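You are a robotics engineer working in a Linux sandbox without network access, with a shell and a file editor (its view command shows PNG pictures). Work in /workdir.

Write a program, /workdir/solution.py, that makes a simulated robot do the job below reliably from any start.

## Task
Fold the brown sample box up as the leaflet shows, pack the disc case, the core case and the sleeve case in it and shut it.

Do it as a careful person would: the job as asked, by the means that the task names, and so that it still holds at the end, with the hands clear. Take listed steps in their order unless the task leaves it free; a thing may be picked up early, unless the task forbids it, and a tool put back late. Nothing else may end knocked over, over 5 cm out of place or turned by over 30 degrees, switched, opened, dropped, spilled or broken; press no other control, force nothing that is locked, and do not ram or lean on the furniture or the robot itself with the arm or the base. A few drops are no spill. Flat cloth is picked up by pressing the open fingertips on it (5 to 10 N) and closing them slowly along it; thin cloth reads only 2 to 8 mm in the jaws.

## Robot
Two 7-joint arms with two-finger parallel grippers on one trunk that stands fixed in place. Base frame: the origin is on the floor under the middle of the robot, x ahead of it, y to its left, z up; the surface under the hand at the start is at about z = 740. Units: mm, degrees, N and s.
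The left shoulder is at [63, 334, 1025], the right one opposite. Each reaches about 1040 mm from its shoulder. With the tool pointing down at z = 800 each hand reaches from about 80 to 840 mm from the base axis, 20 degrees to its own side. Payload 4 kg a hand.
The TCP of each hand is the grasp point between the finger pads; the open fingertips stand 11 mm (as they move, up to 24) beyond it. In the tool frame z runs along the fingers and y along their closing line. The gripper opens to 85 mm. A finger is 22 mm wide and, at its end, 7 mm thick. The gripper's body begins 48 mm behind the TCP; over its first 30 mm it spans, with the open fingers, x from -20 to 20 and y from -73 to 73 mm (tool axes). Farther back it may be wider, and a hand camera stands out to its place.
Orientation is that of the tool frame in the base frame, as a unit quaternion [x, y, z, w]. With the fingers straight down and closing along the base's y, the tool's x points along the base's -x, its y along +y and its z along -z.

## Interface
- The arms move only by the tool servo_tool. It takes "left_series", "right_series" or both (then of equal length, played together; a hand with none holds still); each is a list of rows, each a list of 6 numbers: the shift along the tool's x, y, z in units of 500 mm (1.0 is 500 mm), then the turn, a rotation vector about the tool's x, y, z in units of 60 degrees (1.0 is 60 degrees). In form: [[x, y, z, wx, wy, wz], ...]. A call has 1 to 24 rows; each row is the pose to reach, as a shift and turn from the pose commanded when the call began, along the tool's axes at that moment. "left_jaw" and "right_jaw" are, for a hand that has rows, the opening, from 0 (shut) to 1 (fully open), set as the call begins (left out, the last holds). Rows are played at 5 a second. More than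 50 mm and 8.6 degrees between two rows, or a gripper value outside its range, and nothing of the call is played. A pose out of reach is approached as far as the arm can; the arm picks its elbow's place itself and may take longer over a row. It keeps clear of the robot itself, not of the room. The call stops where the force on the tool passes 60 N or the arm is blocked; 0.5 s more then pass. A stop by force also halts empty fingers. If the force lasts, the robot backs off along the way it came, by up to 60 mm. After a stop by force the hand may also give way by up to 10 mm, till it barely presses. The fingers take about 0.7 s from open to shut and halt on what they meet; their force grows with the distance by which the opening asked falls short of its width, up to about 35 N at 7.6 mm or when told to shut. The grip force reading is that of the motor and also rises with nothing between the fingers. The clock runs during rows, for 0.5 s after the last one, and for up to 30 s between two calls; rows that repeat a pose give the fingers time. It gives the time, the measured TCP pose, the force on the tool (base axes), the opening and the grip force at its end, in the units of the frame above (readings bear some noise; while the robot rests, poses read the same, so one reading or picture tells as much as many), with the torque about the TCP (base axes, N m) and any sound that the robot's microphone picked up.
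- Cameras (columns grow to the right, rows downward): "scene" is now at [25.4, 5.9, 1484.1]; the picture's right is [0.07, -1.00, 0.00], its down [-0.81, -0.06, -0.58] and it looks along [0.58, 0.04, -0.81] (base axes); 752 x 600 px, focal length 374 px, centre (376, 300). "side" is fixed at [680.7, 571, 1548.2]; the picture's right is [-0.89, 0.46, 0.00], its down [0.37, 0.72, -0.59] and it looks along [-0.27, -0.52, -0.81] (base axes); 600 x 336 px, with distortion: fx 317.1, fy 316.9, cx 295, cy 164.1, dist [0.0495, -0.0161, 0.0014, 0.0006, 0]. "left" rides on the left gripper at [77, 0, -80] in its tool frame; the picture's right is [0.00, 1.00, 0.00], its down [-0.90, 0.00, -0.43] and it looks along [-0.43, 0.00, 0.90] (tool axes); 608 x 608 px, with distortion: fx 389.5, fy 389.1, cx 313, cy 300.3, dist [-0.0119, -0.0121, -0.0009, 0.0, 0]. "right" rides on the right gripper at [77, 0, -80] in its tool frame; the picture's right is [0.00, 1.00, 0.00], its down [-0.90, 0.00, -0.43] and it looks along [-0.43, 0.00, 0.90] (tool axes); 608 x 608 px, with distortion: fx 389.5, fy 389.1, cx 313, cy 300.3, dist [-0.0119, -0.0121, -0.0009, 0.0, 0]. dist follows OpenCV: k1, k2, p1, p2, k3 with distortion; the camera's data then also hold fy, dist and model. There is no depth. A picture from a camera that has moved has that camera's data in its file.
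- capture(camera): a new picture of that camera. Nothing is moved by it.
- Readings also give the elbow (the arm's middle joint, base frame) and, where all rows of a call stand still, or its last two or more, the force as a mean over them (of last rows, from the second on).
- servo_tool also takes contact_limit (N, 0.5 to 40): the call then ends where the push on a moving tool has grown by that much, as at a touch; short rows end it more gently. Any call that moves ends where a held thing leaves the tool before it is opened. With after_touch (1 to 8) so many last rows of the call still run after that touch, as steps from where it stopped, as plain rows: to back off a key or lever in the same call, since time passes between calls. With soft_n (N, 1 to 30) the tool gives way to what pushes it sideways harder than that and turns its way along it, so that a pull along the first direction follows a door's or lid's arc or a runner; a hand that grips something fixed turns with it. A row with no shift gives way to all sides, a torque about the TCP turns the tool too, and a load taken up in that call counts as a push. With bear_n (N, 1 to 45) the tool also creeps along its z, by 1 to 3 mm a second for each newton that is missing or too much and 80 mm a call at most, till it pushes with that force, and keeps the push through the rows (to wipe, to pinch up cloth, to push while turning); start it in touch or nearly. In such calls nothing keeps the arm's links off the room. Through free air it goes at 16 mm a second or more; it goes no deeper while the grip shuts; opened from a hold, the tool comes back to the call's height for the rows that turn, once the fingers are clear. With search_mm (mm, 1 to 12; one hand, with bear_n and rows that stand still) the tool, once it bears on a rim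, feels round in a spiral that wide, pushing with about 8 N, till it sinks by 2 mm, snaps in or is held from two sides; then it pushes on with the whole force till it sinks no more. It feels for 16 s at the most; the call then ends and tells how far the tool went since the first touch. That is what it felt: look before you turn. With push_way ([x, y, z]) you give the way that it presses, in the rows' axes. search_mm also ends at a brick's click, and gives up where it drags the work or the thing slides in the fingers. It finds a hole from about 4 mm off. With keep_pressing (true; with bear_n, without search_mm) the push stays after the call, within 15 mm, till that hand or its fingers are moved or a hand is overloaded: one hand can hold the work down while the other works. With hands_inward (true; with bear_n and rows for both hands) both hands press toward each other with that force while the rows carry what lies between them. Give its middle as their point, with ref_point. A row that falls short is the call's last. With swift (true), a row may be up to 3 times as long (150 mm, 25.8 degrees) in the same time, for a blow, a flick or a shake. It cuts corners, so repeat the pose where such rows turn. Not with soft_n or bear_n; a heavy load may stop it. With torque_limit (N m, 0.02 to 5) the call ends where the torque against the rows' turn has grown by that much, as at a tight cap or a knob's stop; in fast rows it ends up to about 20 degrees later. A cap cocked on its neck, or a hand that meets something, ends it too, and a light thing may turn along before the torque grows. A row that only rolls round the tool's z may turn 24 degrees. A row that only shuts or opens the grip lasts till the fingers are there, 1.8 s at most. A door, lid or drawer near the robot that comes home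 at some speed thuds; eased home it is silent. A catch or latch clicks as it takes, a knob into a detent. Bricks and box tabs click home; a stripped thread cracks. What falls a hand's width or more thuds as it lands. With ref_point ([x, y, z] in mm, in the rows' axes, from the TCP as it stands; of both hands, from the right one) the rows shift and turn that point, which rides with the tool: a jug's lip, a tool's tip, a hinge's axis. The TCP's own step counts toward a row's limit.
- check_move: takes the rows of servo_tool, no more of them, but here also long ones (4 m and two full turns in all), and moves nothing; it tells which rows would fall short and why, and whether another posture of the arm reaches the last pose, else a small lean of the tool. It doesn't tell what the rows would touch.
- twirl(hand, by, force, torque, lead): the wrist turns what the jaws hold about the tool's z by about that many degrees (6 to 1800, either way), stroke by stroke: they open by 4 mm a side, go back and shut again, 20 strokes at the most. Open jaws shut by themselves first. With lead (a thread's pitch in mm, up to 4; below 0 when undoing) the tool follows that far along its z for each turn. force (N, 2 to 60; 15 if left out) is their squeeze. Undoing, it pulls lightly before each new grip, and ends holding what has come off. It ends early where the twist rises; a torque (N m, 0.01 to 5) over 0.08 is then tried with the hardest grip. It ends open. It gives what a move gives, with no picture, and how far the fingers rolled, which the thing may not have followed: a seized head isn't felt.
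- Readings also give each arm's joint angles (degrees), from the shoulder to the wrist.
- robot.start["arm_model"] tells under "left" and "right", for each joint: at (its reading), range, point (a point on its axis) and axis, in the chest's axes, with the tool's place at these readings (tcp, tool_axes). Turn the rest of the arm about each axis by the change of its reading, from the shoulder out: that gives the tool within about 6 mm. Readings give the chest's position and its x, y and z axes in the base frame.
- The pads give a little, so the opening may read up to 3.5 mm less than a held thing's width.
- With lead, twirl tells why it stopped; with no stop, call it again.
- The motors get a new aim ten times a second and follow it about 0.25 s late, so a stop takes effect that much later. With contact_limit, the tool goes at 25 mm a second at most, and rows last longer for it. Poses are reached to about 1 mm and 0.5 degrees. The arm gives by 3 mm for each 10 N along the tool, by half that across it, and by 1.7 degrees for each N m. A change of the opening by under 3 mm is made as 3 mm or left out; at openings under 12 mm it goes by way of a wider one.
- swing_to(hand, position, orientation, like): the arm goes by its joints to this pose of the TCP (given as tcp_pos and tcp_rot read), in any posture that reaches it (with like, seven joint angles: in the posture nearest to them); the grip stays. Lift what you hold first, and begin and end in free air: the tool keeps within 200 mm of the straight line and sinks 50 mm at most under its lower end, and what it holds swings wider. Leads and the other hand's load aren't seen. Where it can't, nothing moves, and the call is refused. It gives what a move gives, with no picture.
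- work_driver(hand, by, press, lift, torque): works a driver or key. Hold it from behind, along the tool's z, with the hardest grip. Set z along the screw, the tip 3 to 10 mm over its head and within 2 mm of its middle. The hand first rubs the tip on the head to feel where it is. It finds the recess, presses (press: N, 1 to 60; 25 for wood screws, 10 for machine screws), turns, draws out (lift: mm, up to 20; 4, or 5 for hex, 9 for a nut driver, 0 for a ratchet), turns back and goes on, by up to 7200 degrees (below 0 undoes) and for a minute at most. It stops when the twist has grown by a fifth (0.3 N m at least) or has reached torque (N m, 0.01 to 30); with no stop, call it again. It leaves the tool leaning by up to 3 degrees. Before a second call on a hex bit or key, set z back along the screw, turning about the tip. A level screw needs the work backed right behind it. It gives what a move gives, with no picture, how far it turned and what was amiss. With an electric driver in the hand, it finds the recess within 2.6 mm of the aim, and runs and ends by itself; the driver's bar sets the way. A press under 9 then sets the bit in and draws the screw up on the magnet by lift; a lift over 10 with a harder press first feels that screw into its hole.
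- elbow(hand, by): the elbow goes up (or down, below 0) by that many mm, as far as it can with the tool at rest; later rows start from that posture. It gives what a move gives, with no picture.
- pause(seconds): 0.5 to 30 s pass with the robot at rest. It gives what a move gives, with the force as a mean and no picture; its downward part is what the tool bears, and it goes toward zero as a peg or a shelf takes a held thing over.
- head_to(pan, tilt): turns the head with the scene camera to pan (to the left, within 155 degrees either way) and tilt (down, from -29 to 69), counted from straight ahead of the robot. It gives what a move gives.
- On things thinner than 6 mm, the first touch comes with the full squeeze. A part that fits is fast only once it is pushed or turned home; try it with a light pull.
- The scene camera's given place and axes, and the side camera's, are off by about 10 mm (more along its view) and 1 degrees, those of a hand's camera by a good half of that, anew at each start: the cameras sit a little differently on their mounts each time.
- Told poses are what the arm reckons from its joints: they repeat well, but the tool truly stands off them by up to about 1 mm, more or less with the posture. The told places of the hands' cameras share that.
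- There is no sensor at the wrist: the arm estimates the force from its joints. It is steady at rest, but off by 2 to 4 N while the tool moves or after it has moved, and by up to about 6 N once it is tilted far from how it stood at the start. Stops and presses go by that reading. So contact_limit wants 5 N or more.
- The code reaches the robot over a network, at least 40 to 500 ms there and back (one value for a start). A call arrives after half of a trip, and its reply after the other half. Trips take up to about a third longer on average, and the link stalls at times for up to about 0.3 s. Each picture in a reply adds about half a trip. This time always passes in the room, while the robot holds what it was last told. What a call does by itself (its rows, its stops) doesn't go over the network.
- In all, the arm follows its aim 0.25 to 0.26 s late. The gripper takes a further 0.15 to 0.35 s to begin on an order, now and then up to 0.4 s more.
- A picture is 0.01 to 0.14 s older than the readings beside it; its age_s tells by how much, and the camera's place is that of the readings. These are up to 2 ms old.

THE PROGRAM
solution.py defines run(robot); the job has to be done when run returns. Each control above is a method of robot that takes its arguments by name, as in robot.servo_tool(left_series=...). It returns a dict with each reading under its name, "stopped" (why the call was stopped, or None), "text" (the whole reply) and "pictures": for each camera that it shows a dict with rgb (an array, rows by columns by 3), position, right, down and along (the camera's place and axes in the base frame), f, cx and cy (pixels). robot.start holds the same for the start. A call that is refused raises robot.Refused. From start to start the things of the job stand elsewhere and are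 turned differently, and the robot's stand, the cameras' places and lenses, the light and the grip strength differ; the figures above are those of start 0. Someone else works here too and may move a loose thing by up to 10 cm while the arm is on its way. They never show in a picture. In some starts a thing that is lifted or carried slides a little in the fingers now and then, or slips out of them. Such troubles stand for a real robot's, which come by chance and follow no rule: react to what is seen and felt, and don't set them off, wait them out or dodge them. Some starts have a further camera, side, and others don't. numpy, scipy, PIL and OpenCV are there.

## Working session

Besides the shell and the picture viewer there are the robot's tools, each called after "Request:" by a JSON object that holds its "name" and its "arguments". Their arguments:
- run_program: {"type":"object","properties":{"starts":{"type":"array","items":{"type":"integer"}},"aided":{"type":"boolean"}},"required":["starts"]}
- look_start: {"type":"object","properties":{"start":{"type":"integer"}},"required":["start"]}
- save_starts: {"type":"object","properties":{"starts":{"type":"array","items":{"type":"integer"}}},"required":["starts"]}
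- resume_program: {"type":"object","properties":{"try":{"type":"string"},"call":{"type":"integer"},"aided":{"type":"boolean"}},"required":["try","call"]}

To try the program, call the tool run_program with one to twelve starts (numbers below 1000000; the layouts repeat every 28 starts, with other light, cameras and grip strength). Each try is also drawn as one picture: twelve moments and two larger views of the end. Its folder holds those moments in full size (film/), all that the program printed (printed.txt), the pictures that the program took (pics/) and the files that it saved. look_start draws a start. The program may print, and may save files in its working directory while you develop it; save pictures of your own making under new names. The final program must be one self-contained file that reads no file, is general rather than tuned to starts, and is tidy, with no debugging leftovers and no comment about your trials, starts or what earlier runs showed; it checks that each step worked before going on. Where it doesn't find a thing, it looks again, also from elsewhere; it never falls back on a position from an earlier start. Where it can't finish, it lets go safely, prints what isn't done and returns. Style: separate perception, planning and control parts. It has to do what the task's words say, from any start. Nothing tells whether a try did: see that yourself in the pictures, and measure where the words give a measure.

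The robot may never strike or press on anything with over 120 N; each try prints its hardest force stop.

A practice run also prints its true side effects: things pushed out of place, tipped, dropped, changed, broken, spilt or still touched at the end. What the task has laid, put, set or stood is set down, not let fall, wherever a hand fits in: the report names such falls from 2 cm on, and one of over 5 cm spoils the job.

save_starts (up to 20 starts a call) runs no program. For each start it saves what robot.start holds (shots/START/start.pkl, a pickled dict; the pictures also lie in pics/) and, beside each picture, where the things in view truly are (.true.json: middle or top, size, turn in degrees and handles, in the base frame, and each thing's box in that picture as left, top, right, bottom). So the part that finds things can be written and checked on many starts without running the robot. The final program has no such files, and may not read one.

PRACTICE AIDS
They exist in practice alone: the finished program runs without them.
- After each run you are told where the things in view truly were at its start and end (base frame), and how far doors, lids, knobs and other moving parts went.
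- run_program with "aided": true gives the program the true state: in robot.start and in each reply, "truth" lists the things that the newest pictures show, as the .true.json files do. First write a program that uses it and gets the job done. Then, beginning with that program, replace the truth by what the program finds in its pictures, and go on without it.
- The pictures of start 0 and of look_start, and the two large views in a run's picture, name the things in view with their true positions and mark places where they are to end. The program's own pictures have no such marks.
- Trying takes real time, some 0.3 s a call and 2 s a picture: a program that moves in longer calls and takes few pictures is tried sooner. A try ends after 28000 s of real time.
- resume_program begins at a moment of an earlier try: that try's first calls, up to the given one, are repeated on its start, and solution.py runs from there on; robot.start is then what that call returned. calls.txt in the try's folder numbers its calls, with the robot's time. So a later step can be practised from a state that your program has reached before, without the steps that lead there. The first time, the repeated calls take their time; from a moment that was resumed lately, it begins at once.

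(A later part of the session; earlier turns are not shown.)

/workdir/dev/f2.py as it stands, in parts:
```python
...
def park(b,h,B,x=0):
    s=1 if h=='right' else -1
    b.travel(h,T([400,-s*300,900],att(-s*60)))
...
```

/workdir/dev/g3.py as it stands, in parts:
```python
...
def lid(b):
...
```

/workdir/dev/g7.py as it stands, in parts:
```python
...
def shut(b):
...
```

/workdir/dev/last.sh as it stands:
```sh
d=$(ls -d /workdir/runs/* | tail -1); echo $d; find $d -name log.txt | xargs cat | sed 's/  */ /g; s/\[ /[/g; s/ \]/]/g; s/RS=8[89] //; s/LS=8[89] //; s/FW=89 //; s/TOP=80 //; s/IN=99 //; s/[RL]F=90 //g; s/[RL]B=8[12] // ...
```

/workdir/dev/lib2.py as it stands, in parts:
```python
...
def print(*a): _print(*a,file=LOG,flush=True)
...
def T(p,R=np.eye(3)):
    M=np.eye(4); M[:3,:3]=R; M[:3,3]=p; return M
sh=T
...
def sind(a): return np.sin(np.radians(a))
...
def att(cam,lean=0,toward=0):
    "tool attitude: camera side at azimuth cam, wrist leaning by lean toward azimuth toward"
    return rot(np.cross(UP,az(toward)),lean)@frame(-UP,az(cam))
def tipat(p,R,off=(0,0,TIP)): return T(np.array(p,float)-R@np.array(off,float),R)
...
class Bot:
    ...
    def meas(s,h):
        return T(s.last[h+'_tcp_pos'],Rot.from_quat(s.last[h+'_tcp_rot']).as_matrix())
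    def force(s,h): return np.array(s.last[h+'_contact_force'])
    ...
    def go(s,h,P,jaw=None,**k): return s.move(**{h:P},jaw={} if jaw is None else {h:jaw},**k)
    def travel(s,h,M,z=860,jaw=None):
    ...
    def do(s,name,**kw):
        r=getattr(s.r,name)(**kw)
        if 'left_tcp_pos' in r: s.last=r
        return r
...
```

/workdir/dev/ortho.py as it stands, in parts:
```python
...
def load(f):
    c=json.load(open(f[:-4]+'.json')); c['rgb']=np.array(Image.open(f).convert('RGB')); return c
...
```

```bash
/workdir/dev/last.sh | sed -n '/== flap/,$p'
```

```text
== flap 411.5
 T FLAP=51 RW=98 LW=95 [[454.0, 47.0, 742.0], 174.0, 0]
hold l 417.5 tip [-30.3 -0.7 5.9] err [-1.2 -3.5 8.8] F [4.5 -8.1 18.6] [23 48 2 94 -32 44 -62]
 pinch r 426.0 tip [97. 165.3 13.5] err [1.8 0.6 0.] F [1. 1.1 0.9] 2.9 [29 39 23 134 -82 43 -30]
 T FLAP=51 RW=97 [[454.0, 47.0, 741.0], 174.0, 0]
 60 r 434.3 tip [95.4 106.2 96.5] err [0.2 3.4 -0.2] F [2.7 6.3 1.4] 2.9 [77 56 49 79 -20 88 -129]
 T RB=86 LB=86 BW=57 LID=3 FLAP=51 RW=98 [[454.0, 46.0, 741.0], 174.0, 0]
 T BW=26 FLAP=51 RW=97 [[454.0, 46.0, 741.0], 174.0, 0]
 T BW=26 FLAP=51 RW=97 [[454.0, 46.0, 741.0], 174.0, 0]
== back 444.2
 T BW=26 FLAP=51 RW=97 [[454.0, 46.0, 741.0], 174.0, 0]
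hold l 450.5 tip [0. -64.2 42.3] err [-0. -0.1 8.] F [4.1 -3.6 17.9] [17 37 4 110 -40 37 -64]
 up r 464.8 tip [0.1 88.5 105.6] err [0. 1.6 -1.5] F [-2.1 1.1 1.7] 60.0 [26 34 20 121 -80 51 51]
 T RB=89 FW=90 BW=84 LID=8 FLAP=51 RW=97 LW=95 [[455.0, 45.0, 742.0], 174.0, 0]
 45 r 468.7 tip [0. 44. 60.5] err [-0. 1.1 0.2] F [-2.3 0.8 3.5] 60.0 [29 41 16 119 -90 47 57]
 T RB=90 LB=90 FW=90 BW=91 LID=43 FLAP=51 RW=97 LW=95 [[455.0, 45.0, 741.0], 174.0, 0]
 T RB=90 LB=90 BW=91 LID=43 FLAP=51 RW=97 LW=95 [[455.0, 45.0, 741.0], 174.0, 0]
 64 r 476.7 tip [0.3 38.2 40.7] err [0.1 1.1 -0.6] F [-1.1 1.6 2.9] 60.0 
 T RB=90 LB=90 BW=91 LID=58 FLAP=51 RW=97 LW=95 [[456.0, 53.0, 741.0], 174.0, 0]
 70 l 480.9 tip [0.2 -70.5 74.1] err [0.3 -2.2 -0.7] F [-0.2 -4.7 0.6] 
 T RB=90 LB=90 BW=90 LID=57 FLAP=90 RW=97 LW=95 [[456.0, 53.0, 741.0], 174.0, 0]
 112 l 484.5 tip [-0.1 -56.1 65.8] err [-0.1 -2.2 -1.] F [0.2 -5.8 -0.1] 
 r 484.5 tip [-0.3 39. 40.6] err [-0.4 1.8 -0.7] F [-1.8 3. 2.6] 60.0 
 T RB=90 LB=90 BW=90 LID=59 FLAP=117 RW=97 LW=95 [[457.0, 52.0, 741.0], 174.0, 0]
 70 l 487.4 tip [0. -56.7 55.1] err [0. -1.5 -0.6] F [-0.9 -4.2 -0.3] 
 r 487.4 tip [-0.4 37.3 39.3] err [-0.5 1.7 -0.1] F [-1.9 2.7 3.5] 60.4 
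 T RB=90 LB=90 BW=90 LID=64 FLAP=121 RW=97 LW=95 [[457.0, 52.0, 741.0], 174.0, 0]
 76 l 490.4 tip [0.5 -58.1 46.4] err [0.5 -1.4 -0.1] F [-0.9 -2.5 0.] 
 r 490.4 tip [-0.4 35.3 38.6] err [-0.3 0.9 1.5] F [-2.3 3. 6.] 60.8 
 T RB=90 LB=90 BW=91 LID=69 FLAP=121 RW=97 LW=95 [[457.0, 52.0, 741.0], 174.0, 0]
 80 l 493.1 tip [0.5 -60.2 45.8] err [0.5 -0.7 0.1] F [-0.4 -1.8 0.5] 
 r 493.1 tip [-0.4 33.9 38.3] err [-0.4 0.3 2.8] F [-1. 1.5 7.] 61.2 
 T RB=90 LB=90 BW=91 LID=72 FLAP=118 RW=97 LW=95 [[457.0, 52.0, 741.0], 174.0, 0]
 T RB=90 LB=90 BW=91 LID=74 FLAP=97 RW=97 LW=95 [[457.0, 52.0, 741.0], 174.0, 0]
 86 r 499.2 tip [-0.8 33.9 33.1] err [-0.8 1. 0.5] F [-1.8 1.3 4.3] 60.8 
 T RB=90 LB=90 BW=91 LID=82 FLAP=96 RW=97 LW=95 [[457.0, 52.0, 741.0], 174.0, 0]
 92 r 501.8 tip [-0.9 33.5 30.6] err [-0.8 1. 1.] F [-1.6 1.9 4.4] 60.8 
 T RB=90 LB=90 BW=90 LID=89 FLAP=91 RW=97 LW=95 [[457.0, 52.0, 741.0], 174.0, 0]
 98 r 504.4 tip [-1.2 32.2 28.9] err [-1.1 -0.3 2.5] F [-0.6 0.8 5.] 61.2 
 T RB=90 LB=90 BW=90 LID=93 FLAP=87 RW=97 LW=95 [[457.0, 52.0, 741.0], 174.0, 0]
 104 r 506.9 tip [-1.2 28.9 27.9] err [-1.3 -3.6 4.9] R1.3 F [0.2 -2.9 8.9] 62.3 
 T RS=90 RB=89 LB=89 BW=89 LID=94 FLAP=86 RW=97 LW=95 [[457.0, 52.0, 741.0], 174.0, 0]
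!! 521.0 stopped in row 3 (right hand): the held thing left the tool; the commanded pose is now the measured one
 T RS=90 RB=89 LB=89 BW=88 LID=96 FLAP=84 RW=97 LW=95 [[457.0, 51.0, 741.0], 174.0, 0]
 T RS=90 RB=89 LB=89 BW=88 LID=96 FLAP=84 RW=97 LW=95 [[457.0, 51.0, 741.0], 174.0, 0]
 T RS=90 RB=89 LB=89 BW=88 LID=96 FLAP=84 RW=97 LW=95 [[457.0, 51.0, 741.0], 174.0, 0]
== shut 548.5
```

```bash
cd /workdir
python - <<'E'
import pickle,json,numpy as np,cv2
np.set_printoptions(precision=3,suppress=True,linewidth=150)
s=pickle.load(open('shots/21/start.pkl','rb'))
print(s.keys()); print(json.dumps(s['arm_model']['left'])[:1500]); print({k:(v if k!='rgb' else v.shape) for k,v in s['pictures']['left'].items()})
for i in range(28):
    s=pickle.load(open(f'shots/{i}/start.pkl','rb')); th={t['name']:t for t in json.load(open(f'shots/{i}/pics/000_scene.true.json'))['things']}
    im=s['pictures']['scene']['rgb']; o=''
    b=th['brown sample box']
    for n in ('disc case','core case','sleeve case'):
        if n in th: t=th[n]; o+=' %s(%d,%d,%d)'%(n[0],*t['centre'][:2],t['yaw'])
    print(i,b['centre'],b['yaw'],o,np.round(s['left_tcp_pos']),np.round(s['right_tcp_pos']),s['chest position'] if i<2 else '','side' in s['pictures'])
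E
```

```text
dict_keys(['stopped', 'text', 'time', 'left_tcp_pos', 'left_tcp_rot', 'left_contact_force', 'left_torque', 'left_opening', 'left_gripper_force', 'left_joint angles', 'left_elbow', 'right_tcp_pos', 'right_tcp_rot', 'right_contact_force', 'right_torque', 'right_opening', 'right_gripper_force', 'right_joint angles', 'right_elbow', 'chest position', 'chest axes', 'head pan, tilt', 'pictures', 'arm_model'])
{"at": [25.57, 27.49, 42.07, 88.19, -18.98, 71.68, -160.75], "range": [[-175.0, 175.0], [-126.0, 126.0], [-175.0, 175.0], [2.0, 145.0], [-175.0, 175.0], [-117.0, 117.0], [-175.0, 175.0]], "point": [[60.0, 330.0, -128.4], [62.3, 334.8, 0.0], [152.7, 298.7, 186.6], [241.6, 250.9, 371.3], [429.8, 310.4, 303.8], [524.7, 343.4, 270.5], [524.7, 343.3, 103.0]], "axis": [[0.0, 0.0, -1.0], [0.4316, 0.9021, 0.0], [0.4164, -0.1992, 0.8871], [-0.2158, 0.9262, 0.3093], [0.8959, 0.3137, -0.3144], [-0.3303, 0.9439, 0.0005], [-0.0003, 0.0004, -1.0]], "slides": [false, false, false, false, false, false, false], "tcp": [524.7, 343.4, -39.0], "tool_axes": [[-1.0, -0.0006, 0.0003], [-0.0006, 1.0, 0.0004], [-0.0003, 0.0004, -1.0]]}
{'position': array([ 446.7,  343.9, 1065. ]), 'right': array([-0.001,  1.   , -0.001]), 'down': array([0.903, 0.001, 0.43 ]), 'along': array([ 0.43 , -0.   , -0.903]), 'f': 389.5, 'cx': 313.0, 'cy': 300.3, 'fy': 389.1, 'dist': array([-0.012, -0.012, -0.001,  0.   ,  0.   ]), 'model': 'radial', 'age_s': 0.099, 'rgb': (608, 608, 3)}
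0 [555.0, 137.0, 741.0] 159.0  d(445,342,67) c(683,338,27) s(471,-199,-52) [ 500.  377. 1032.] [538. -80. 995.] [0.0, 0.0, 1024.8] True
1 [428.0, -18.0, 741.0] -81.0  d(665,195,33) c(500,371,167) s(469,-322,177) [ 419.  190. 1074.] [ 516. -172. 1001.] [-0.1, 0.0, 1024.5] True
2 [457.0, -13.0, 741.0] -60.0  d(325,316,-46) c(490,244,148) s(486,-241,-131) [ 483.  248. 1020.] [ 434. -154. 1061.]  True
3 [622.0, 48.0, 741.0] 88.0  d(379,374,71) c(607,267,144) s(391,-277,142) [ 456.  296. 1047.] [ 526. -132.  992.]  True
4 [445.0, -46.0, 741.0] 19.0  d(323,283,-57) c(548,286,43) s(500,-374,-140) [ 495.  223. 1017.] [ 491. -231.  996.]  True
5 [525.0, -67.0, 741.0] 108.0  d(463,170,-53) c(558,272,-78) s(490,-305,-168) [490. 232. 986.] [ 506. -198.  997.]  True
6 [348.0, 76.0, 741.0] -14.0  d(456,408,172) c(285,386,-11) s(279,-160,-61) [ 505.  539. 1048.] [ 375.   30. 1076.]  True
7 [574.0, -38.0, 741.0] -31.0  d(378,293,-108) c(630,333,-145) s(381,-139,35) [ 480.  254. 1065.] [ 531. -113. 1027.]  True
8 [439.0, -11.0, 741.0] -112.0  d(414,205,-142) c(747,169,98) s(467,-248,66) [ 474.  266. 1061.] [ 506. -199.  978.]  True
9 [380.0, 91.0, 741.0] 16.0  d(594,401,-85) c(586,303,92) s(295,-181,-115) [ 447.  439. 1051.] [ 452.  -83. 1025.]  True
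10 [545.0, -13.0, 741.0] 162.0  d(323,278,-64) c(466,282,-138) s(387,-336,-22) [ 475.  264. 1034.] [ 524. -143. 1004.]  True
11 [391.0, -90.0, 741.0] -66.0  d(337,262,-118) c(449,159,-56) s(539,-279,180) [ 507.  194. 1012.] [ 492. -232. 1068.]  True
12 [381.0, 12.0, 741.0] -101.0  d(398,224,161) c(584,184,-156) s(372,-225,47) [502. 208. 988.] [ 446. -113. 1055.]  True
13 [612.0, -66.0, 741.0] 31.0  d(378,100,156) c(435,258,-59) s(423,-277,-140) [ 498.  219. 1024.] [ 472. -269. 1080.]  True
14 [521.0, 19.0, 741.0] 33.0  d(362,279,-28) c(514,343,-85) s(299,-123,10) [488. 379. 982.] [ 523. -149.  977.]  True
15 [538.0, -4.0, 741.0] -156.0  d(418,147,-95) c(381,347,26) s(400,-369,-9) [495. 225. 992.] [ 490. -236.  997.]  True
16 [382.0, -20.0, 741.0] 164.0  d(292,299,129) c(474,217,109) s(370,-326,-88) [538. 322. 976.] [ 511. -185.  985.]  True
17 [458.0, 59.0, 741.0] 142.0  d(278,184,20) c(529,339,-10) s(427,-299,-4) [ 518.  354. 1078.] [ 442. -127. 1053.]  True
18 [377.0, 119.0, 741.0] -100.0  d(451,303,169) c(543,305,137) s(410,-250,107) [ 552.  423. 1018.] [ 454.  -73. 1046.]  True
19 [463.0, -90.0, 741.0] -111.0  d(394,185,-101) c(556,141,26) s(396,-312,61) [ 444.  122. 1074.] [ 486. -244.  990.]  True
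20 [397.0, 122.0, 741.0] -85.0  d(436,339,-3) c(557,346,-132) s(378,-147,-53) [ 421.  391. 1082.] [ 376.  -22. 1045.]  True
21 [445.0, 47.0, 741.0] 173.0  d(332,331,-46) c(461,282,-136) s(422,-301,-139) [525. 344. 986.] [ 528. -126. 1010.]  True
22 [367.0, -102.0, 741.0] -80.0  d(674,235,5) c(404,116,39) s(442,-335,-64) [520. 158. 985.] [ 420. -187. 1070.]  True
23 [562.0, 6.0, 741.0] -171.0  d(420,299,159) c(299,108,-168) s(397,-282,70) [499. 215. 998.] [ 425. -176. 1065.]  True
24 [562.0, 11.0, 741.0] 149.0  d(327,206,57) c(545,278,-47) s(446,-281,37) [ 481.  253. 1054.] [ 446. -111. 1045.]  True
25 [552.0, -38.0, 741.0] 15.0  d(556,297,-176) c(406,299,-138) s(457,-368,30) [ 504.  204. 1033.] [ 488. -241.  997.]  True
26 [442.0, -42.0, 741.0] -84.0  d(516,255,-74) c(458,419,169) s(307,-285,-147) [ 495.  224. 1025.] [ 524. -143. 1011.]  True
27 [415.0, -117.0, 741.0] -28.0  d(394,170,-74) c(454,275,114) s(389,-377,-38) [526. 137. 973.] [ 537. -324.  986.]  True
```

```bash
cd /workdir; cat dev/ortho.py; python - <<'E'
import pickle,json,numpy as np,cv2
tiles=[]
for i in range(28):
    s=pickle.load(open(f'shots/{i}/start.pkl','rb')); c=s['pictures']['scene']
    xs=np.arange(1000,100,-5.); ys=np.arange(600,-600,-5.); Y,X=np.meshgrid(ys,xs)
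    d=np.stack([X,Y,np.full_like(X,740)],-1)-c['position']
    z=d@c['along']; u=d@c['right']/z*c['f']+c['cx']; v=d@c['down']/z*c['f']+c['cy']
    t=cv2.remap(c['rgb'],u.astype('f4'),v.astype('f4'),1)[...,::-1].copy()
    cv2.putText(t,str(i),(3,175),0,.6,(0,255,255),2); tiles.append(t)
tiles+=[tiles[0]*0]*2
cv2.imwrite('/tmp/m.png',np.vstack([np.hstack(tiles[i:i+6]) for i in range(0,30,6)]))
E
```

```text
import numpy as np, cv2, json
from PIL import Image
def load(f):
    c=json.load(open(f[:-4]+'.json')); c['rgb']=np.array(Image.open(f).convert('RGB')); return c
def project(c,P):
    d=np.asarray(P,float)-np.array(c['position'])
    z=d@np.array(c['along']); x=d@np.array(c['right'])/z; y=d@np.array(c['down'])/z
    if 'dist' in c:
        k1,k2,p1,p2,k3=c['dist']; r2=x*x+y*y; g=1+k1*r2+k2*r2*r2+k3*r2**3
        x,y=x*g+2*p1*x*y+p2*(r2+2*x*x), y*g+p1*(r2+2*y*y)+2*p2*x*y
    return np.stack([c['cx']+c['f']*x,c['cy']+c.get('fy',c['f'])*y],-1)
def ortho(c,o,yaw,x0,x1,y0,y1,s,z=743):
    a=np.radians(yaw); X,Y=np.meshgrid(np.arange(x0,x1,1/s),np.arange(y1,y0,-1/s))
    P=np.stack([o[0]+X*np.cos(a)-Y*np.sin(a),o[1]+X*np.sin(a)+Y*np.cos(a),X*0+z],-1)
    uv=project(c,P).astype(np.float32)
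    return cv2.remap(c['rgb'],uv[...,0],uv[...,1],cv2.INTER_CUBIC)
```

View /tmp/m.png

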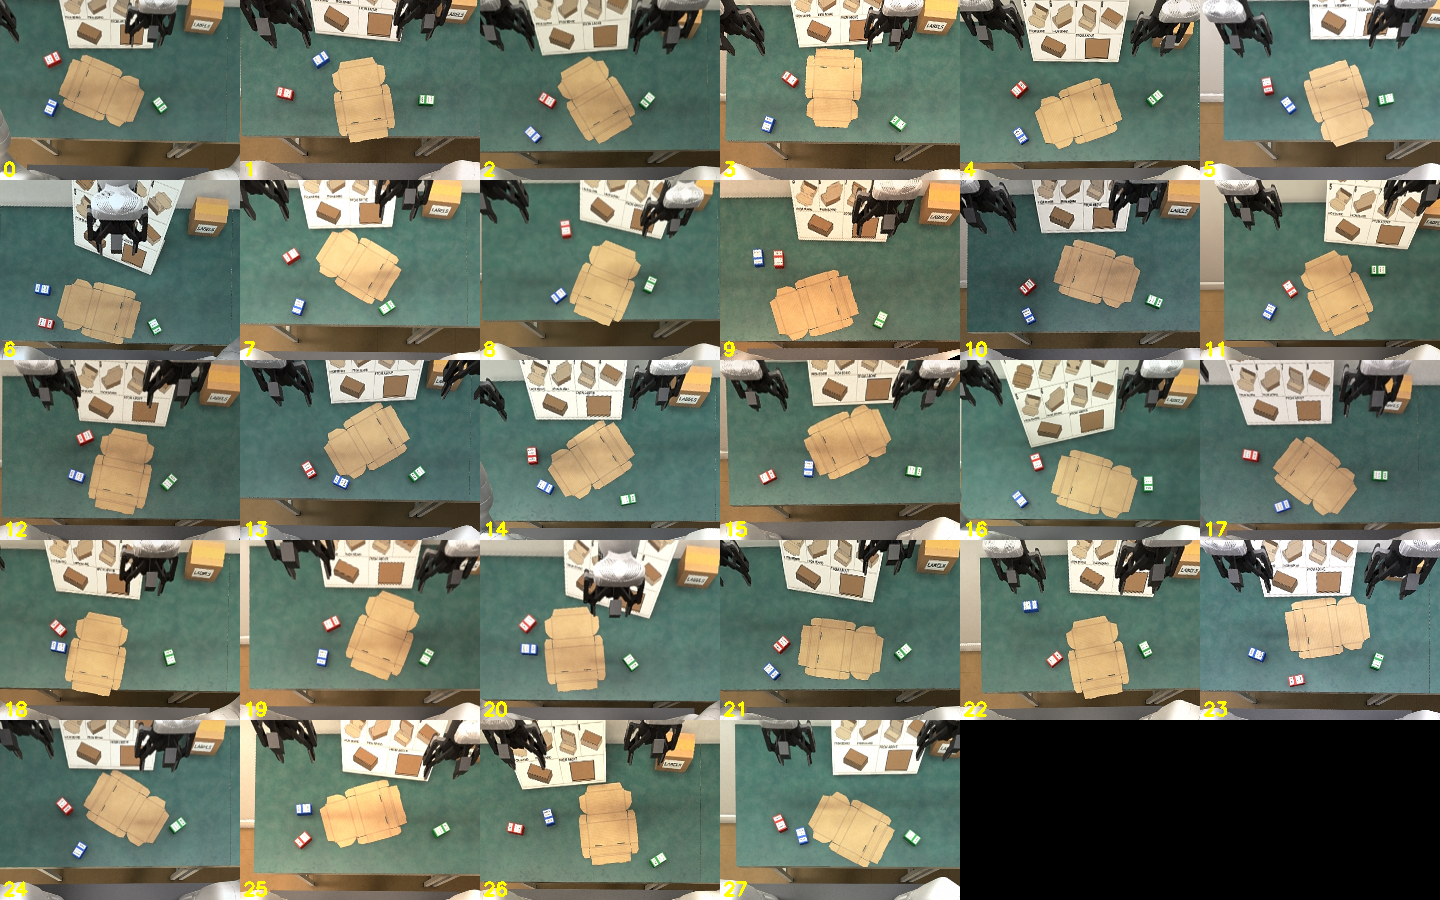

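```bash
cd /workdir; cat > dev/c1.py <<'E'
def run(robot):
    b=Bot(robot); D=[]
    def rec(h,tag): D.append(dict(h=h,tag=tag,cmd=b.cmd[h].copy(),meas=b.meas(h),F=b.force(h),Tq=np.array(b.last[h+'_torque']),q=np.array(b.last[h+'_joint angles'])))
    for h,spots in (('left',[(590,120,0,0,0),(400,160,-30,0,0),(500,0,0,20,0),(330,80,-60,20,120)]),('right',[(300,-120,0,0,0),(560,-100,30,0,0),(450,50,40,25,-90),(400,-200,-60,15,200)])):
        park(b,'right' if h=='left' else 'left',None)
        for x,y,c,l,t in spots:
            M=tipat([x,y,743+11*sind(l)],att(c,l,t))
            b.travel(h,sh([0,0,10])@M,jaw=0); b.do('pause',seconds=.5); rec(h,'free')
            for d in ([0,0,-8],[0,0,-14],[7,0,-14],[-7,0,-14],[0,7,-14],[0,-7,-14],[0,0,-5]):
                b.go(h,sh(d)@M,step=6,hold=3); rec(h,'p')
            b.go(h,sh([0,0,10])@M,step=6,hold=3); rec(h,'free')
    pickle.dump((D,robot.start['arm_model'],robot.start['chest position']),open('comp.pkl','wb'))
E
(cat dev/lib2.py dev/f2.py dev/c1.py) > solution.py
```

```text
(no output)
```

Request:
{"name": "run_program", "arguments": {"starts": [21], "aided": true}}

```text
start 21: the program ran to its end; ended at 190 s after 84 calls; force stops 0; side effects: none; picture: runs/034_start21/film.png
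truly, at the start (base frame, mm): brown sample box middle [445.0, 47.0, 741.0], turned 173.0 degrees; disc case middle [332.0, 331.0, 750.0], turned -46.0 degrees; brown sample box inside top [445.0, 45.0, 743.0], turned 173.0 degrees; core case middle [461.0, 282.0, 750.0], turned -136.0 degrees; sleeve case middle [422.0, -301.0, 750.0], turned -139.0 degrees; brown sample box left lid wing middle [535.0, -128.0, 741.0], turned to 0.0 degrees (shut 90.0, open 0.0); brown sample box left back ear middle [556.0, -50.0, 741.0], turned to 0.0 degrees (shut 90.0, open 0.0); brown sample box lid middle [425.0, -111.0, 741.0], turned to -0.0 degrees (shut 90.0, open 0.0); brown sample box lid flap middle [415.0, -183.0, 741.0], turned to 0.0 degrees (shut 90.0, open 0.0); brown sample box back wall middle [435.0, -35.0, 741.0], turned to -0.0 degrees (shut 90.0, open 0.0); brown sample box inner wall middle [462.0, 175.0, 741.0], turned to 0.0 degrees (shut 90.0, open 0.0); brown sample box left side middle [566.0, 31.0, 741.0], turned to 0.0 degrees (shut 90.0, open 0.0); brown sample box wall top middle [459.0, 152.0, 741.0], turned to -0.0 degrees (shut 90.0, open 0.0); brown sample box front wall middle [456.0, 128.0, 741.0], turned to -0.0 degrees (shut 90.0, open 0.0); brown sample box left front ear middle [577.0, 114.0, 741.0], turned to -0.0 degrees (shut 90.0, open 0.0); brown sample box right lid wing middle [313.0, -99.0, 741.0], turned to 0.0 degrees (shut 90.0, open 0.0)
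truly, at the end (base frame, mm): brown sample box middle [445.0, 46.0, 742.0], turned 172.0 degrees; disc case middle [332.0, 331.0, 750.0], turned -46.0 degrees; brown sample box inside top [445.0, 44.0, 743.0], turned 172.0 degrees; core case middle [461.0, 282.0, 750.0], turned -136.0 degrees; sleeve case middle [422.0, -301.0, 750.0], turned -139.0 degrees; brown sample box lid flap middle [413.0, -184.0, 742.0], turned to -0.1 degrees (shut 90.0, open 0.0); brown sample box lid middle [423.0, -112.0, 742.0], turned to -0.0 degrees (shut 90.0, open 0.0); brown sample box right lid wing middle [312.0, -99.0, 742.0], turned to 0.0 degrees (shut 90.0, open 0.0); brown sample box left lid wing middle [534.0, -130.0, 742.0], turned to 0.0 degrees (shut 90.0, open 0.0); brown sample box back wall middle [434.0, -36.0, 742.0], turned to 0.0 degrees (shut 90.0, open 0.0); brown sample box right back ear middle [313.0, -18.0, 742.0], turned to 0.4 degrees (shut 90.0, open 0.0); brown sample box inner wall middle [463.0, 174.0, 742.0], turned to 0.2 degrees (shut 90.0, open 0.0); brown sample box left back ear middle [555.0, -52.0, 742.0], turned to 0.2 degrees (shut 90.0, open 0.0); brown sample box wall top middle [460.0, 151.0, 742.0], turned to 0.2 degrees (shut 90.0, open 0.0); brown sample box right front ear middle [336.0, 146.0, 742.0], turned to 1.1 degrees (shut 90.0, open 0.0); brown sample box front wall middle [457.0, 127.0, 742.0], turned to 0.1 degrees (shut 90.0, open 0.0)
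truly, parts that move: brown sample box left lid wing turns from 90 (shut) to 0 (open) degrees: 0 at the start, -1.2 to 0 on the way, 0 at the end; brown sample box left back ear turns from 90 (shut) to 0 (open) degrees: 0 at the start, 0 to 0.2 on the way, 0.2 at the end; brown sample box lid turns from 90 (shut) to 0 (open) degrees: -0 at the start, -0.1 to 0.7 on the way, -0 at the end; brown sample box lid flap turns from 90 (shut) to 0 (open) degrees: 0 at the start, -0.3 to 0.2 on the way, -0.1 at the end; brown sample box back wall turns from 90 (shut) to 0 (open) degrees: -0 at the start, -0.1 to 0.2 on the way, 0 at the end; brown sample box inner wall turns from 90 (shut) to 0 (open) degrees: 0 at the start, 0 to 0.2 on the way, 0.2 at the end; brown sample box left side turns from 90 (shut) to 0 (open) degrees: 0 at the start, -0.3 to 0.2 on the way, 0.2 at the end; brown sample box wall top turns from 90 (shut) to 0 (open) degrees: -0 at the start, -0 to 0.3 on the way, 0.2 at the end
```

```bash
cd /workdir; dev/last.sh; cat > dev/fitk.py <<'E'
import pickle,numpy as np,glob
from scipy.spatial.transform import Rotation as Rot
from scipy.optimize import least_squares
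np.set_printoptions(precision=2,suppress=True,linewidth=160)
D,am,ch=pickle.load(open(sorted(glob.glob('runs/*/comp.pkl'))[-1],'rb'))
def chain(h,q):
    m=am[h]; R=np.eye(3); t=np.zeros(3); P=[];A=[]
    for p,a,q0,qq in zip(m['point'],m['axis'],m['at'],q):
        p=R@np.array(p)+t; a=R@np.array(a); P.append(p);A.append(a)
        Q=Rot.from_rotvec(a*(qq-q0),degrees=True).as_matrix(); R=Q@R; t=Q@(t-p)+p
    return np.array(P)+ch,np.array(A),R@np.array(m['tcp'])+t+ch
rows=[]
for d in D:
    P,A,tcp=chain(d['h'],d['q']); J=np.vstack([np.cross(A,tcp-P).T,A.T])
    e=np.r_[(d['meas']-d['cmd'])[:3,3],Rot.from_matrix(d['meas'][:3,:3]@d['cmd'][:3,:3].T).as_rotvec()]
    w=np.r_[d['F'],d['Tq']*1000]; rows.append((J,w,e,d))
def res(c): return np.concatenate([((J*c/1e6)@(J.T@w)-e)*[1,1,1,300,300,300] for J,w,e,d in rows if d['tag']=='p'])
r=least_squares(res,np.ones(7),loss='soft_l1'); print('K Nm/rad',1000/r.x,'rms',np.sqrt((res(r.x).reshape(-1,6)**2).mean(0)))
for J,w,e,d in rows[:18]+rows[36:45]: print(d['h'][0],d['tag'],w[:3],e[:3],np.degrees(e[3:]),((J*r.x/1e6)@(J.T@w))[:3])
E
python dev/fitk.py
```

```text
/workdir/runs/034_start21
K Nm/rad [  2606.43    537.56    514.89 -65617.14    377.36    200.31    245.68] rms [2.72 2.08 4.02 2.09 2.48 0.67]
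l free [ 0.9  0.4 -0.6] [-0.4 -0.6  0.2] [0.11 0.11 0.11] [ 0.19  0.22 -0.28]
l p [-2.7  1.6 11.5] [-0.5 -0.6  7.6] [0.11 0.11 0.11] [ 0.94 -0.37  5.97]
l p [-6.5  3.3 22. ] [-0.4 -0.6 13.3] [0.11 0.11 0.11] [ 1.1  -0.41 11.09]
l p [-11.6   3.4  21.1] [-2.9 -2.  13.2] [ 0.11  0.46 -0.11] [-2.23 -1.11  9.61]
l p [ 7.1  0.5 14.3] [ 9.2 -1.6 13.7] [-0.34 -1.26  0.23] [ 8.7  -1.46 10.91]
l p [-1.  -5.8 16.7] [ 2.4 -8.4 13.5] [-0.69 -0.57 -0.23] [ 3.52 -7.81 11.  ]
l p [-5.3  9.1 19.9] [ 2.6  5.1 13.4] [ 0.57 -0.11  0.11] [2.48 4.7  9.89]
l p [1.  0.1 5.5] [ 2.5 -1.8  4.8] [ 0.   -0.34  0.11] [ 2.54 -1.03  3.96]
l free [ 0.1  0.4 -1. ] [-0.4 -0.7  0. ] [0.11 0.11 0.11] [-0.36  0.15 -0.68]
l free [-0.5  0.8 -0.7] [-0.7  0.2  0.4] [-0.03 -0.11  0.2 ] [ 0.02  0.11 -0.17]
l p [-3.6  2.1 16.9] [-0.1 -0.2  7.7] [ 0.08 -0.14  0.2 ] [ 0.91 -0.18  3.82]
l p [-6.3  3.8 30.9] [-0.1 -0.2 13.6] [-0.06 -0.22  0.2 ] [ 1.61 -0.11  6.93]
l p [-14.    2.7  33.8] [-6.7 -0.3 13.5] [ 0.12  0.44 -0.13] [-2.01 -0.39  6.55]
l p [ 4.5  4.6 28.1] [ 6.7 -0.3 13.6] [ 0.09 -0.97 -0.02] [ 6.5  -0.07  7.89]
l p [-6.1 -8.2 28.8] [ 0.  -7.  13.6] [-0.67 -0.29 -0.27] [ 2.26 -7.43  7.43]
l p [-4.1 13.5 31.8] [ 0.1  6.3 13.5] [ 0.89 -0.24  0.2 ] [2.08 6.18 6.74]
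l p [-2.8  1.5 11.9] [ 0.1 -0.5  4.8] [ 0.08 -0.14  0.09] [ 0.7  -0.17  2.72]
l free [ 1.   0.3 -2.1] [-0.3 -0.2  0.3] [ 0.11 -0.03 -0.02] [ 0.02 -0.02 -0.49]
r free [-0.1 -0.5 -0.6] [ 0.1  0.2 -0.2] [-0.11  0.   -0.11] [-0.05 -0.08 -0.11]
r p [-1.7 -2.7 20.6] [0.4 0.6 7.4] [-0.11 -0.11 -0.11] [1.28 0.88 3.51]
r p [-3.2 -4.6 34.2] [ 0.4  0.6 13.2] [-0.11 -0.23 -0.11] [1.87 1.13 5.71]
r p [-13.7  -1.8  39.1] [-6.3  0.6 13.2] [-0.11  0.34  0.  ] [-2.52  1.86  5.76]
r p [ 7.5 -7.8 34.4] [ 7.2  0.6 13.2] [ 0.11 -1.03 -0.23] [6.85 0.91 6.64]
r p [ -0.9 -15.1  35.6] [ 0.5 -5.9 13.2] [-0.8  -0.23 -0.46] [ 1.74 -4.26  5.12]
r p [-6.5  6.6 34.5] [ 0.4  7.4 13.2] [ 0.8  -0.46  0.11] [2.07 6.73 6.66]
r p [-0.8  0.2 13.5] [0.5 0.7 4.6] [ 0.   -0.23  0.  ] [1.48 1.48 2.57]
r free [-0.5  0.3 -1. ] [-0.2  0.   0. ] [-0.11  0.   -0.11] [-0.25 -0.01 -0.21]
```

```bash
cd /workdir; cat >> dev/fitk.py <<'E'
print('-----')
def model(c,J,w,d):
    R=d['meas'][:3,:3]; e=(J*c[:7]/1e6)@(J.T@w)
    e[:3]+=R@(np.array([c[7],c[7],c[8]])*(R.T@w[:3])); e[3:]+=c[9]/1e6*w[3:]
    return e
def res(c): return np.concatenate([(model(c,J,w,d)-e)*[1,1,1,300,300,300] for J,w,e,d in rows if d['tag']=='p'])
r=least_squares(res,np.ones(10)*.3,loss='soft_l1'); print('K',1000/r.x[:7],r.x[7:],'rms',np.sqrt((res(r.x).reshape(-1,6)**2).mean(0)))
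for J,w,e,d in rows[1:8]+rows[19:26]+rows[55:62]: print(d['h'][0],w[:3],w[3:]/1000,e[:3],model(r.x,J,w,d)[:3])
E
python dev/fitk.py | sed -n '/-----/,$p'
```

```text
-----
K [4211.92 1329.36  500.98  754.9   433.65  441.08  391.45] [0.05 0.33 0.71] rms [0.59 0.5  1.2  1.46 0.93 0.68]
l [-2.7  1.6 11.5] [-0.15  0.19  0.02] [-0.5 -0.6  7.6] [ 0.75 -0.42  6.47]
l [-6.5  3.3 22. ] [-0.11  0.28 -0.02] [-0.4 -0.6 13.3] [ 0.62 -0.49 12.04]
l [-11.6   3.4  21.1] [-0.38  0.27 -0.07] [-2.9 -2.  13.2] [-3.07 -1.11 10.39]
l [ 7.1  0.5 14.3] [-0.42 -0.25  0.03] [ 9.2 -1.6 13.7] [ 9.01 -1.45 11.3 ]
l [-1.  -5.8 16.7] [-0.52 -0.14  0.06] [ 2.4 -8.4 13.5] [ 3.27 -7.71 11.58]
l [-5.3  9.1 19.9] [-0.13 -0.06 -0.05] [ 2.6  5.1 13.4] [ 1.89  4.64 10.56]
l [1.  0.1 5.5] [-0.32 -0.24  0.02] [ 2.5 -1.8  4.8] [ 2.46 -0.98  4.07]
l [-2.1  3.9 12.5] [-0.24  0.23  0.22] [-0.81 -0.3   7.27] [0.69 0.09 6.59]
l [-4.9  6.3 22.9] [-0.18  0.26  0.23] [-0.81 -0.4  13.07] [ 0.65 -0.2  11.98]
l [-10.6   4.   20.9] [-0.39  0.16  0.28] [-3.21 -2.4  13.17] [-3.58 -2.43 10.47]
l [ 8.6  0.2 15.4] [-0.37 -0.19  0.22] [ 8.59 -2.3  13.17] [ 8.89 -2.09 10.98]
l [-0.2 -6.7 15.9] [-0.67  0.05  0.23] [ 1.89 -8.9  13.17] [ 1.72 -8.5  11.11]
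l [-4.2 12.6 21.7] [-0.1   0.01  0.21] [ 2.49  3.8  13.27] [ 2.04  4.65 10.41]
l [ 2.1 -0.4  4.4] [-0.44  0.01  0.12] [ 1.49 -2.2   4.47] [ 2.13 -1.43  3.27]
r [-0.6 -2.8 12.2] [0.15 0.14 0.16] [ 0.   -0.18  5.97] [1.07 0.73 6.72]
r [-2.8 -5.6 23.5] [0.12 0.29 0.21] [ 0.1  -0.18 11.67] [ 0.7   1.15 12.57]
r [-9.2 -5.9 26. ] [-0.15  0.47  0.17] [-4.9   1.22 11.67] [-4.68  1.45 12.88]
r [ 6.4 -3.9 19.8] [ 0.29  0.04 -0.05] [ 8.5   0.82 11.87] [ 8.6   1.3  12.28]
r [ -2.1 -13.1  24. ] [ 0.21  0.19 -0.09] [ 2.2  -4.18 11.67] [ 2.22 -3.68 11.68]
r [-0.6  8.8 19.3] [ 0.32 -0.13 -0.1 ] [ 1.9   9.22 11.67] [ 2.18  9.86 13.56]
r [1.1 1.5 6.3] [ 0.17 -0.12 -0.03] [2.2  1.82 3.47] [2.02 2.36 4.44]
```

```bash
cd /workdir
mkdir -p src; cat > src/p0_head.py <<'E'
"""Folds the sample box, packs the three cases in it and shuts it.

The file has four parts: geometry, perception, planning and control. The job
itself, step by step, comes last. Units are mm, degrees, N and s.

The box frame has its origin on the table under the middle of the box's base,
x across the box and y from the front wall towards the lid.
"""
import itertools
import re
from collections import namedtuple

import cv2
import numpy as np
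from scipy.optimize import least_squares
from scipy.spatial.transform import Rotation

# =============================================================================
# Geometry
# =============================================================================

X, Y, Z = np.eye(3)
HANDS = ("left", "right")
inv = np.linalg.inv
norm = np.linalg.norm


def sind(a):
    return np.sin(np.radians(a))


def cosd(a):
    return np.cos(np.radians(a))


def wrap(a):
    return (a + 180) % 360 - 180


def toward(azimuth):
    return np.array([cosd(azimuth), sind(azimuth), 0.0])


def azimuth_of(v):
    return np.degrees(np.arctan2(v[1], v[0]))


def turn(vector):
    """The rotation matrix of a rotation vector in degrees."""
    return cv2.Rodrigues(np.radians(np.asarray(vector, float)))[0]


def turn_vector(R):
    return Rotation.from_matrix(R).as_rotvec(degrees=True)


def pose(position=(0, 0, 0), R=np.eye(3)):
    M = np.eye(4)
    M[:3, :3], M[:3, 3] = R, position
    return M


def shifted(M, shift):
    return pose(shift) @ M


def raised(M, height):
    return pose(height * Z) @ M


def apply(M, points):
    return np.asarray(points, float) @ M[:3, :3].T + M[:3, 3]


def blend(A, B, t):
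    swing = turn_vector(B[:3, :3] @ A[:3, :3].T)
    return pose(A[:3, 3] + (B - A)[:3, 3] * t, turn(swing * t) @ A[:3, :3])


def flat_pose(x, y, z, yaw):
    return pose([x, y, z], turn(yaw * Z))


def yaw_of(M):
    return azimuth_of(M[:3, 0])


def span(first, last, step):
    """Evenly spaced values from first to last, no more than step apart."""
    return np.linspace(first, last, int(np.ceil(abs(last - first) / step)) + 1)


E
python - <<'E'
import json,glob
th={t['name'].replace('brown sample box','').strip():t for t in json.load(open('/workdir/shots/16/pics/000_scene.true.json'))['things']}
print(th[''])
import numpy as np
acc={}
for i in range(28):
    th={t['name'].replace('brown sample box','').strip():t for t in json.load(open(f'/workdir/shots/{i}/pics/000_scene.true.json'))['things']}
    c=np.array(th['']['centre'][:2]); 
    d=np.array(th['lid flap']['pivot'][:2])-th['inner wall']['pivot'][:2]; ey=d/np.linalg.norm(d); ex=np.array([ey[1],-ey[0]])
    for k,t in th.items():
        if 'pivot' in t:
            acc.setdefault(k,[]).append([(np.array(t[w][:2])-c)@e for w in ('pivot','centre') for e in (ex,ey)])
for k,v in acc.items(): print(k,np.round(np.mean(v,0),2))
E
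```

```text
{'name': 'brown sample box', 'centre': [382.0, -20.0, 741.0], 'size': [203.0, 123.0, 3.0], 'yaw': 164.0, 'tilt': 0, 'foot_top_z': [740.0, 743.0], 'box': [343, 274, 423, 370]}Traceback (most recent call last):
  File "<stdin>", line 9, in <module>
KeyError: 'inner wall'
```

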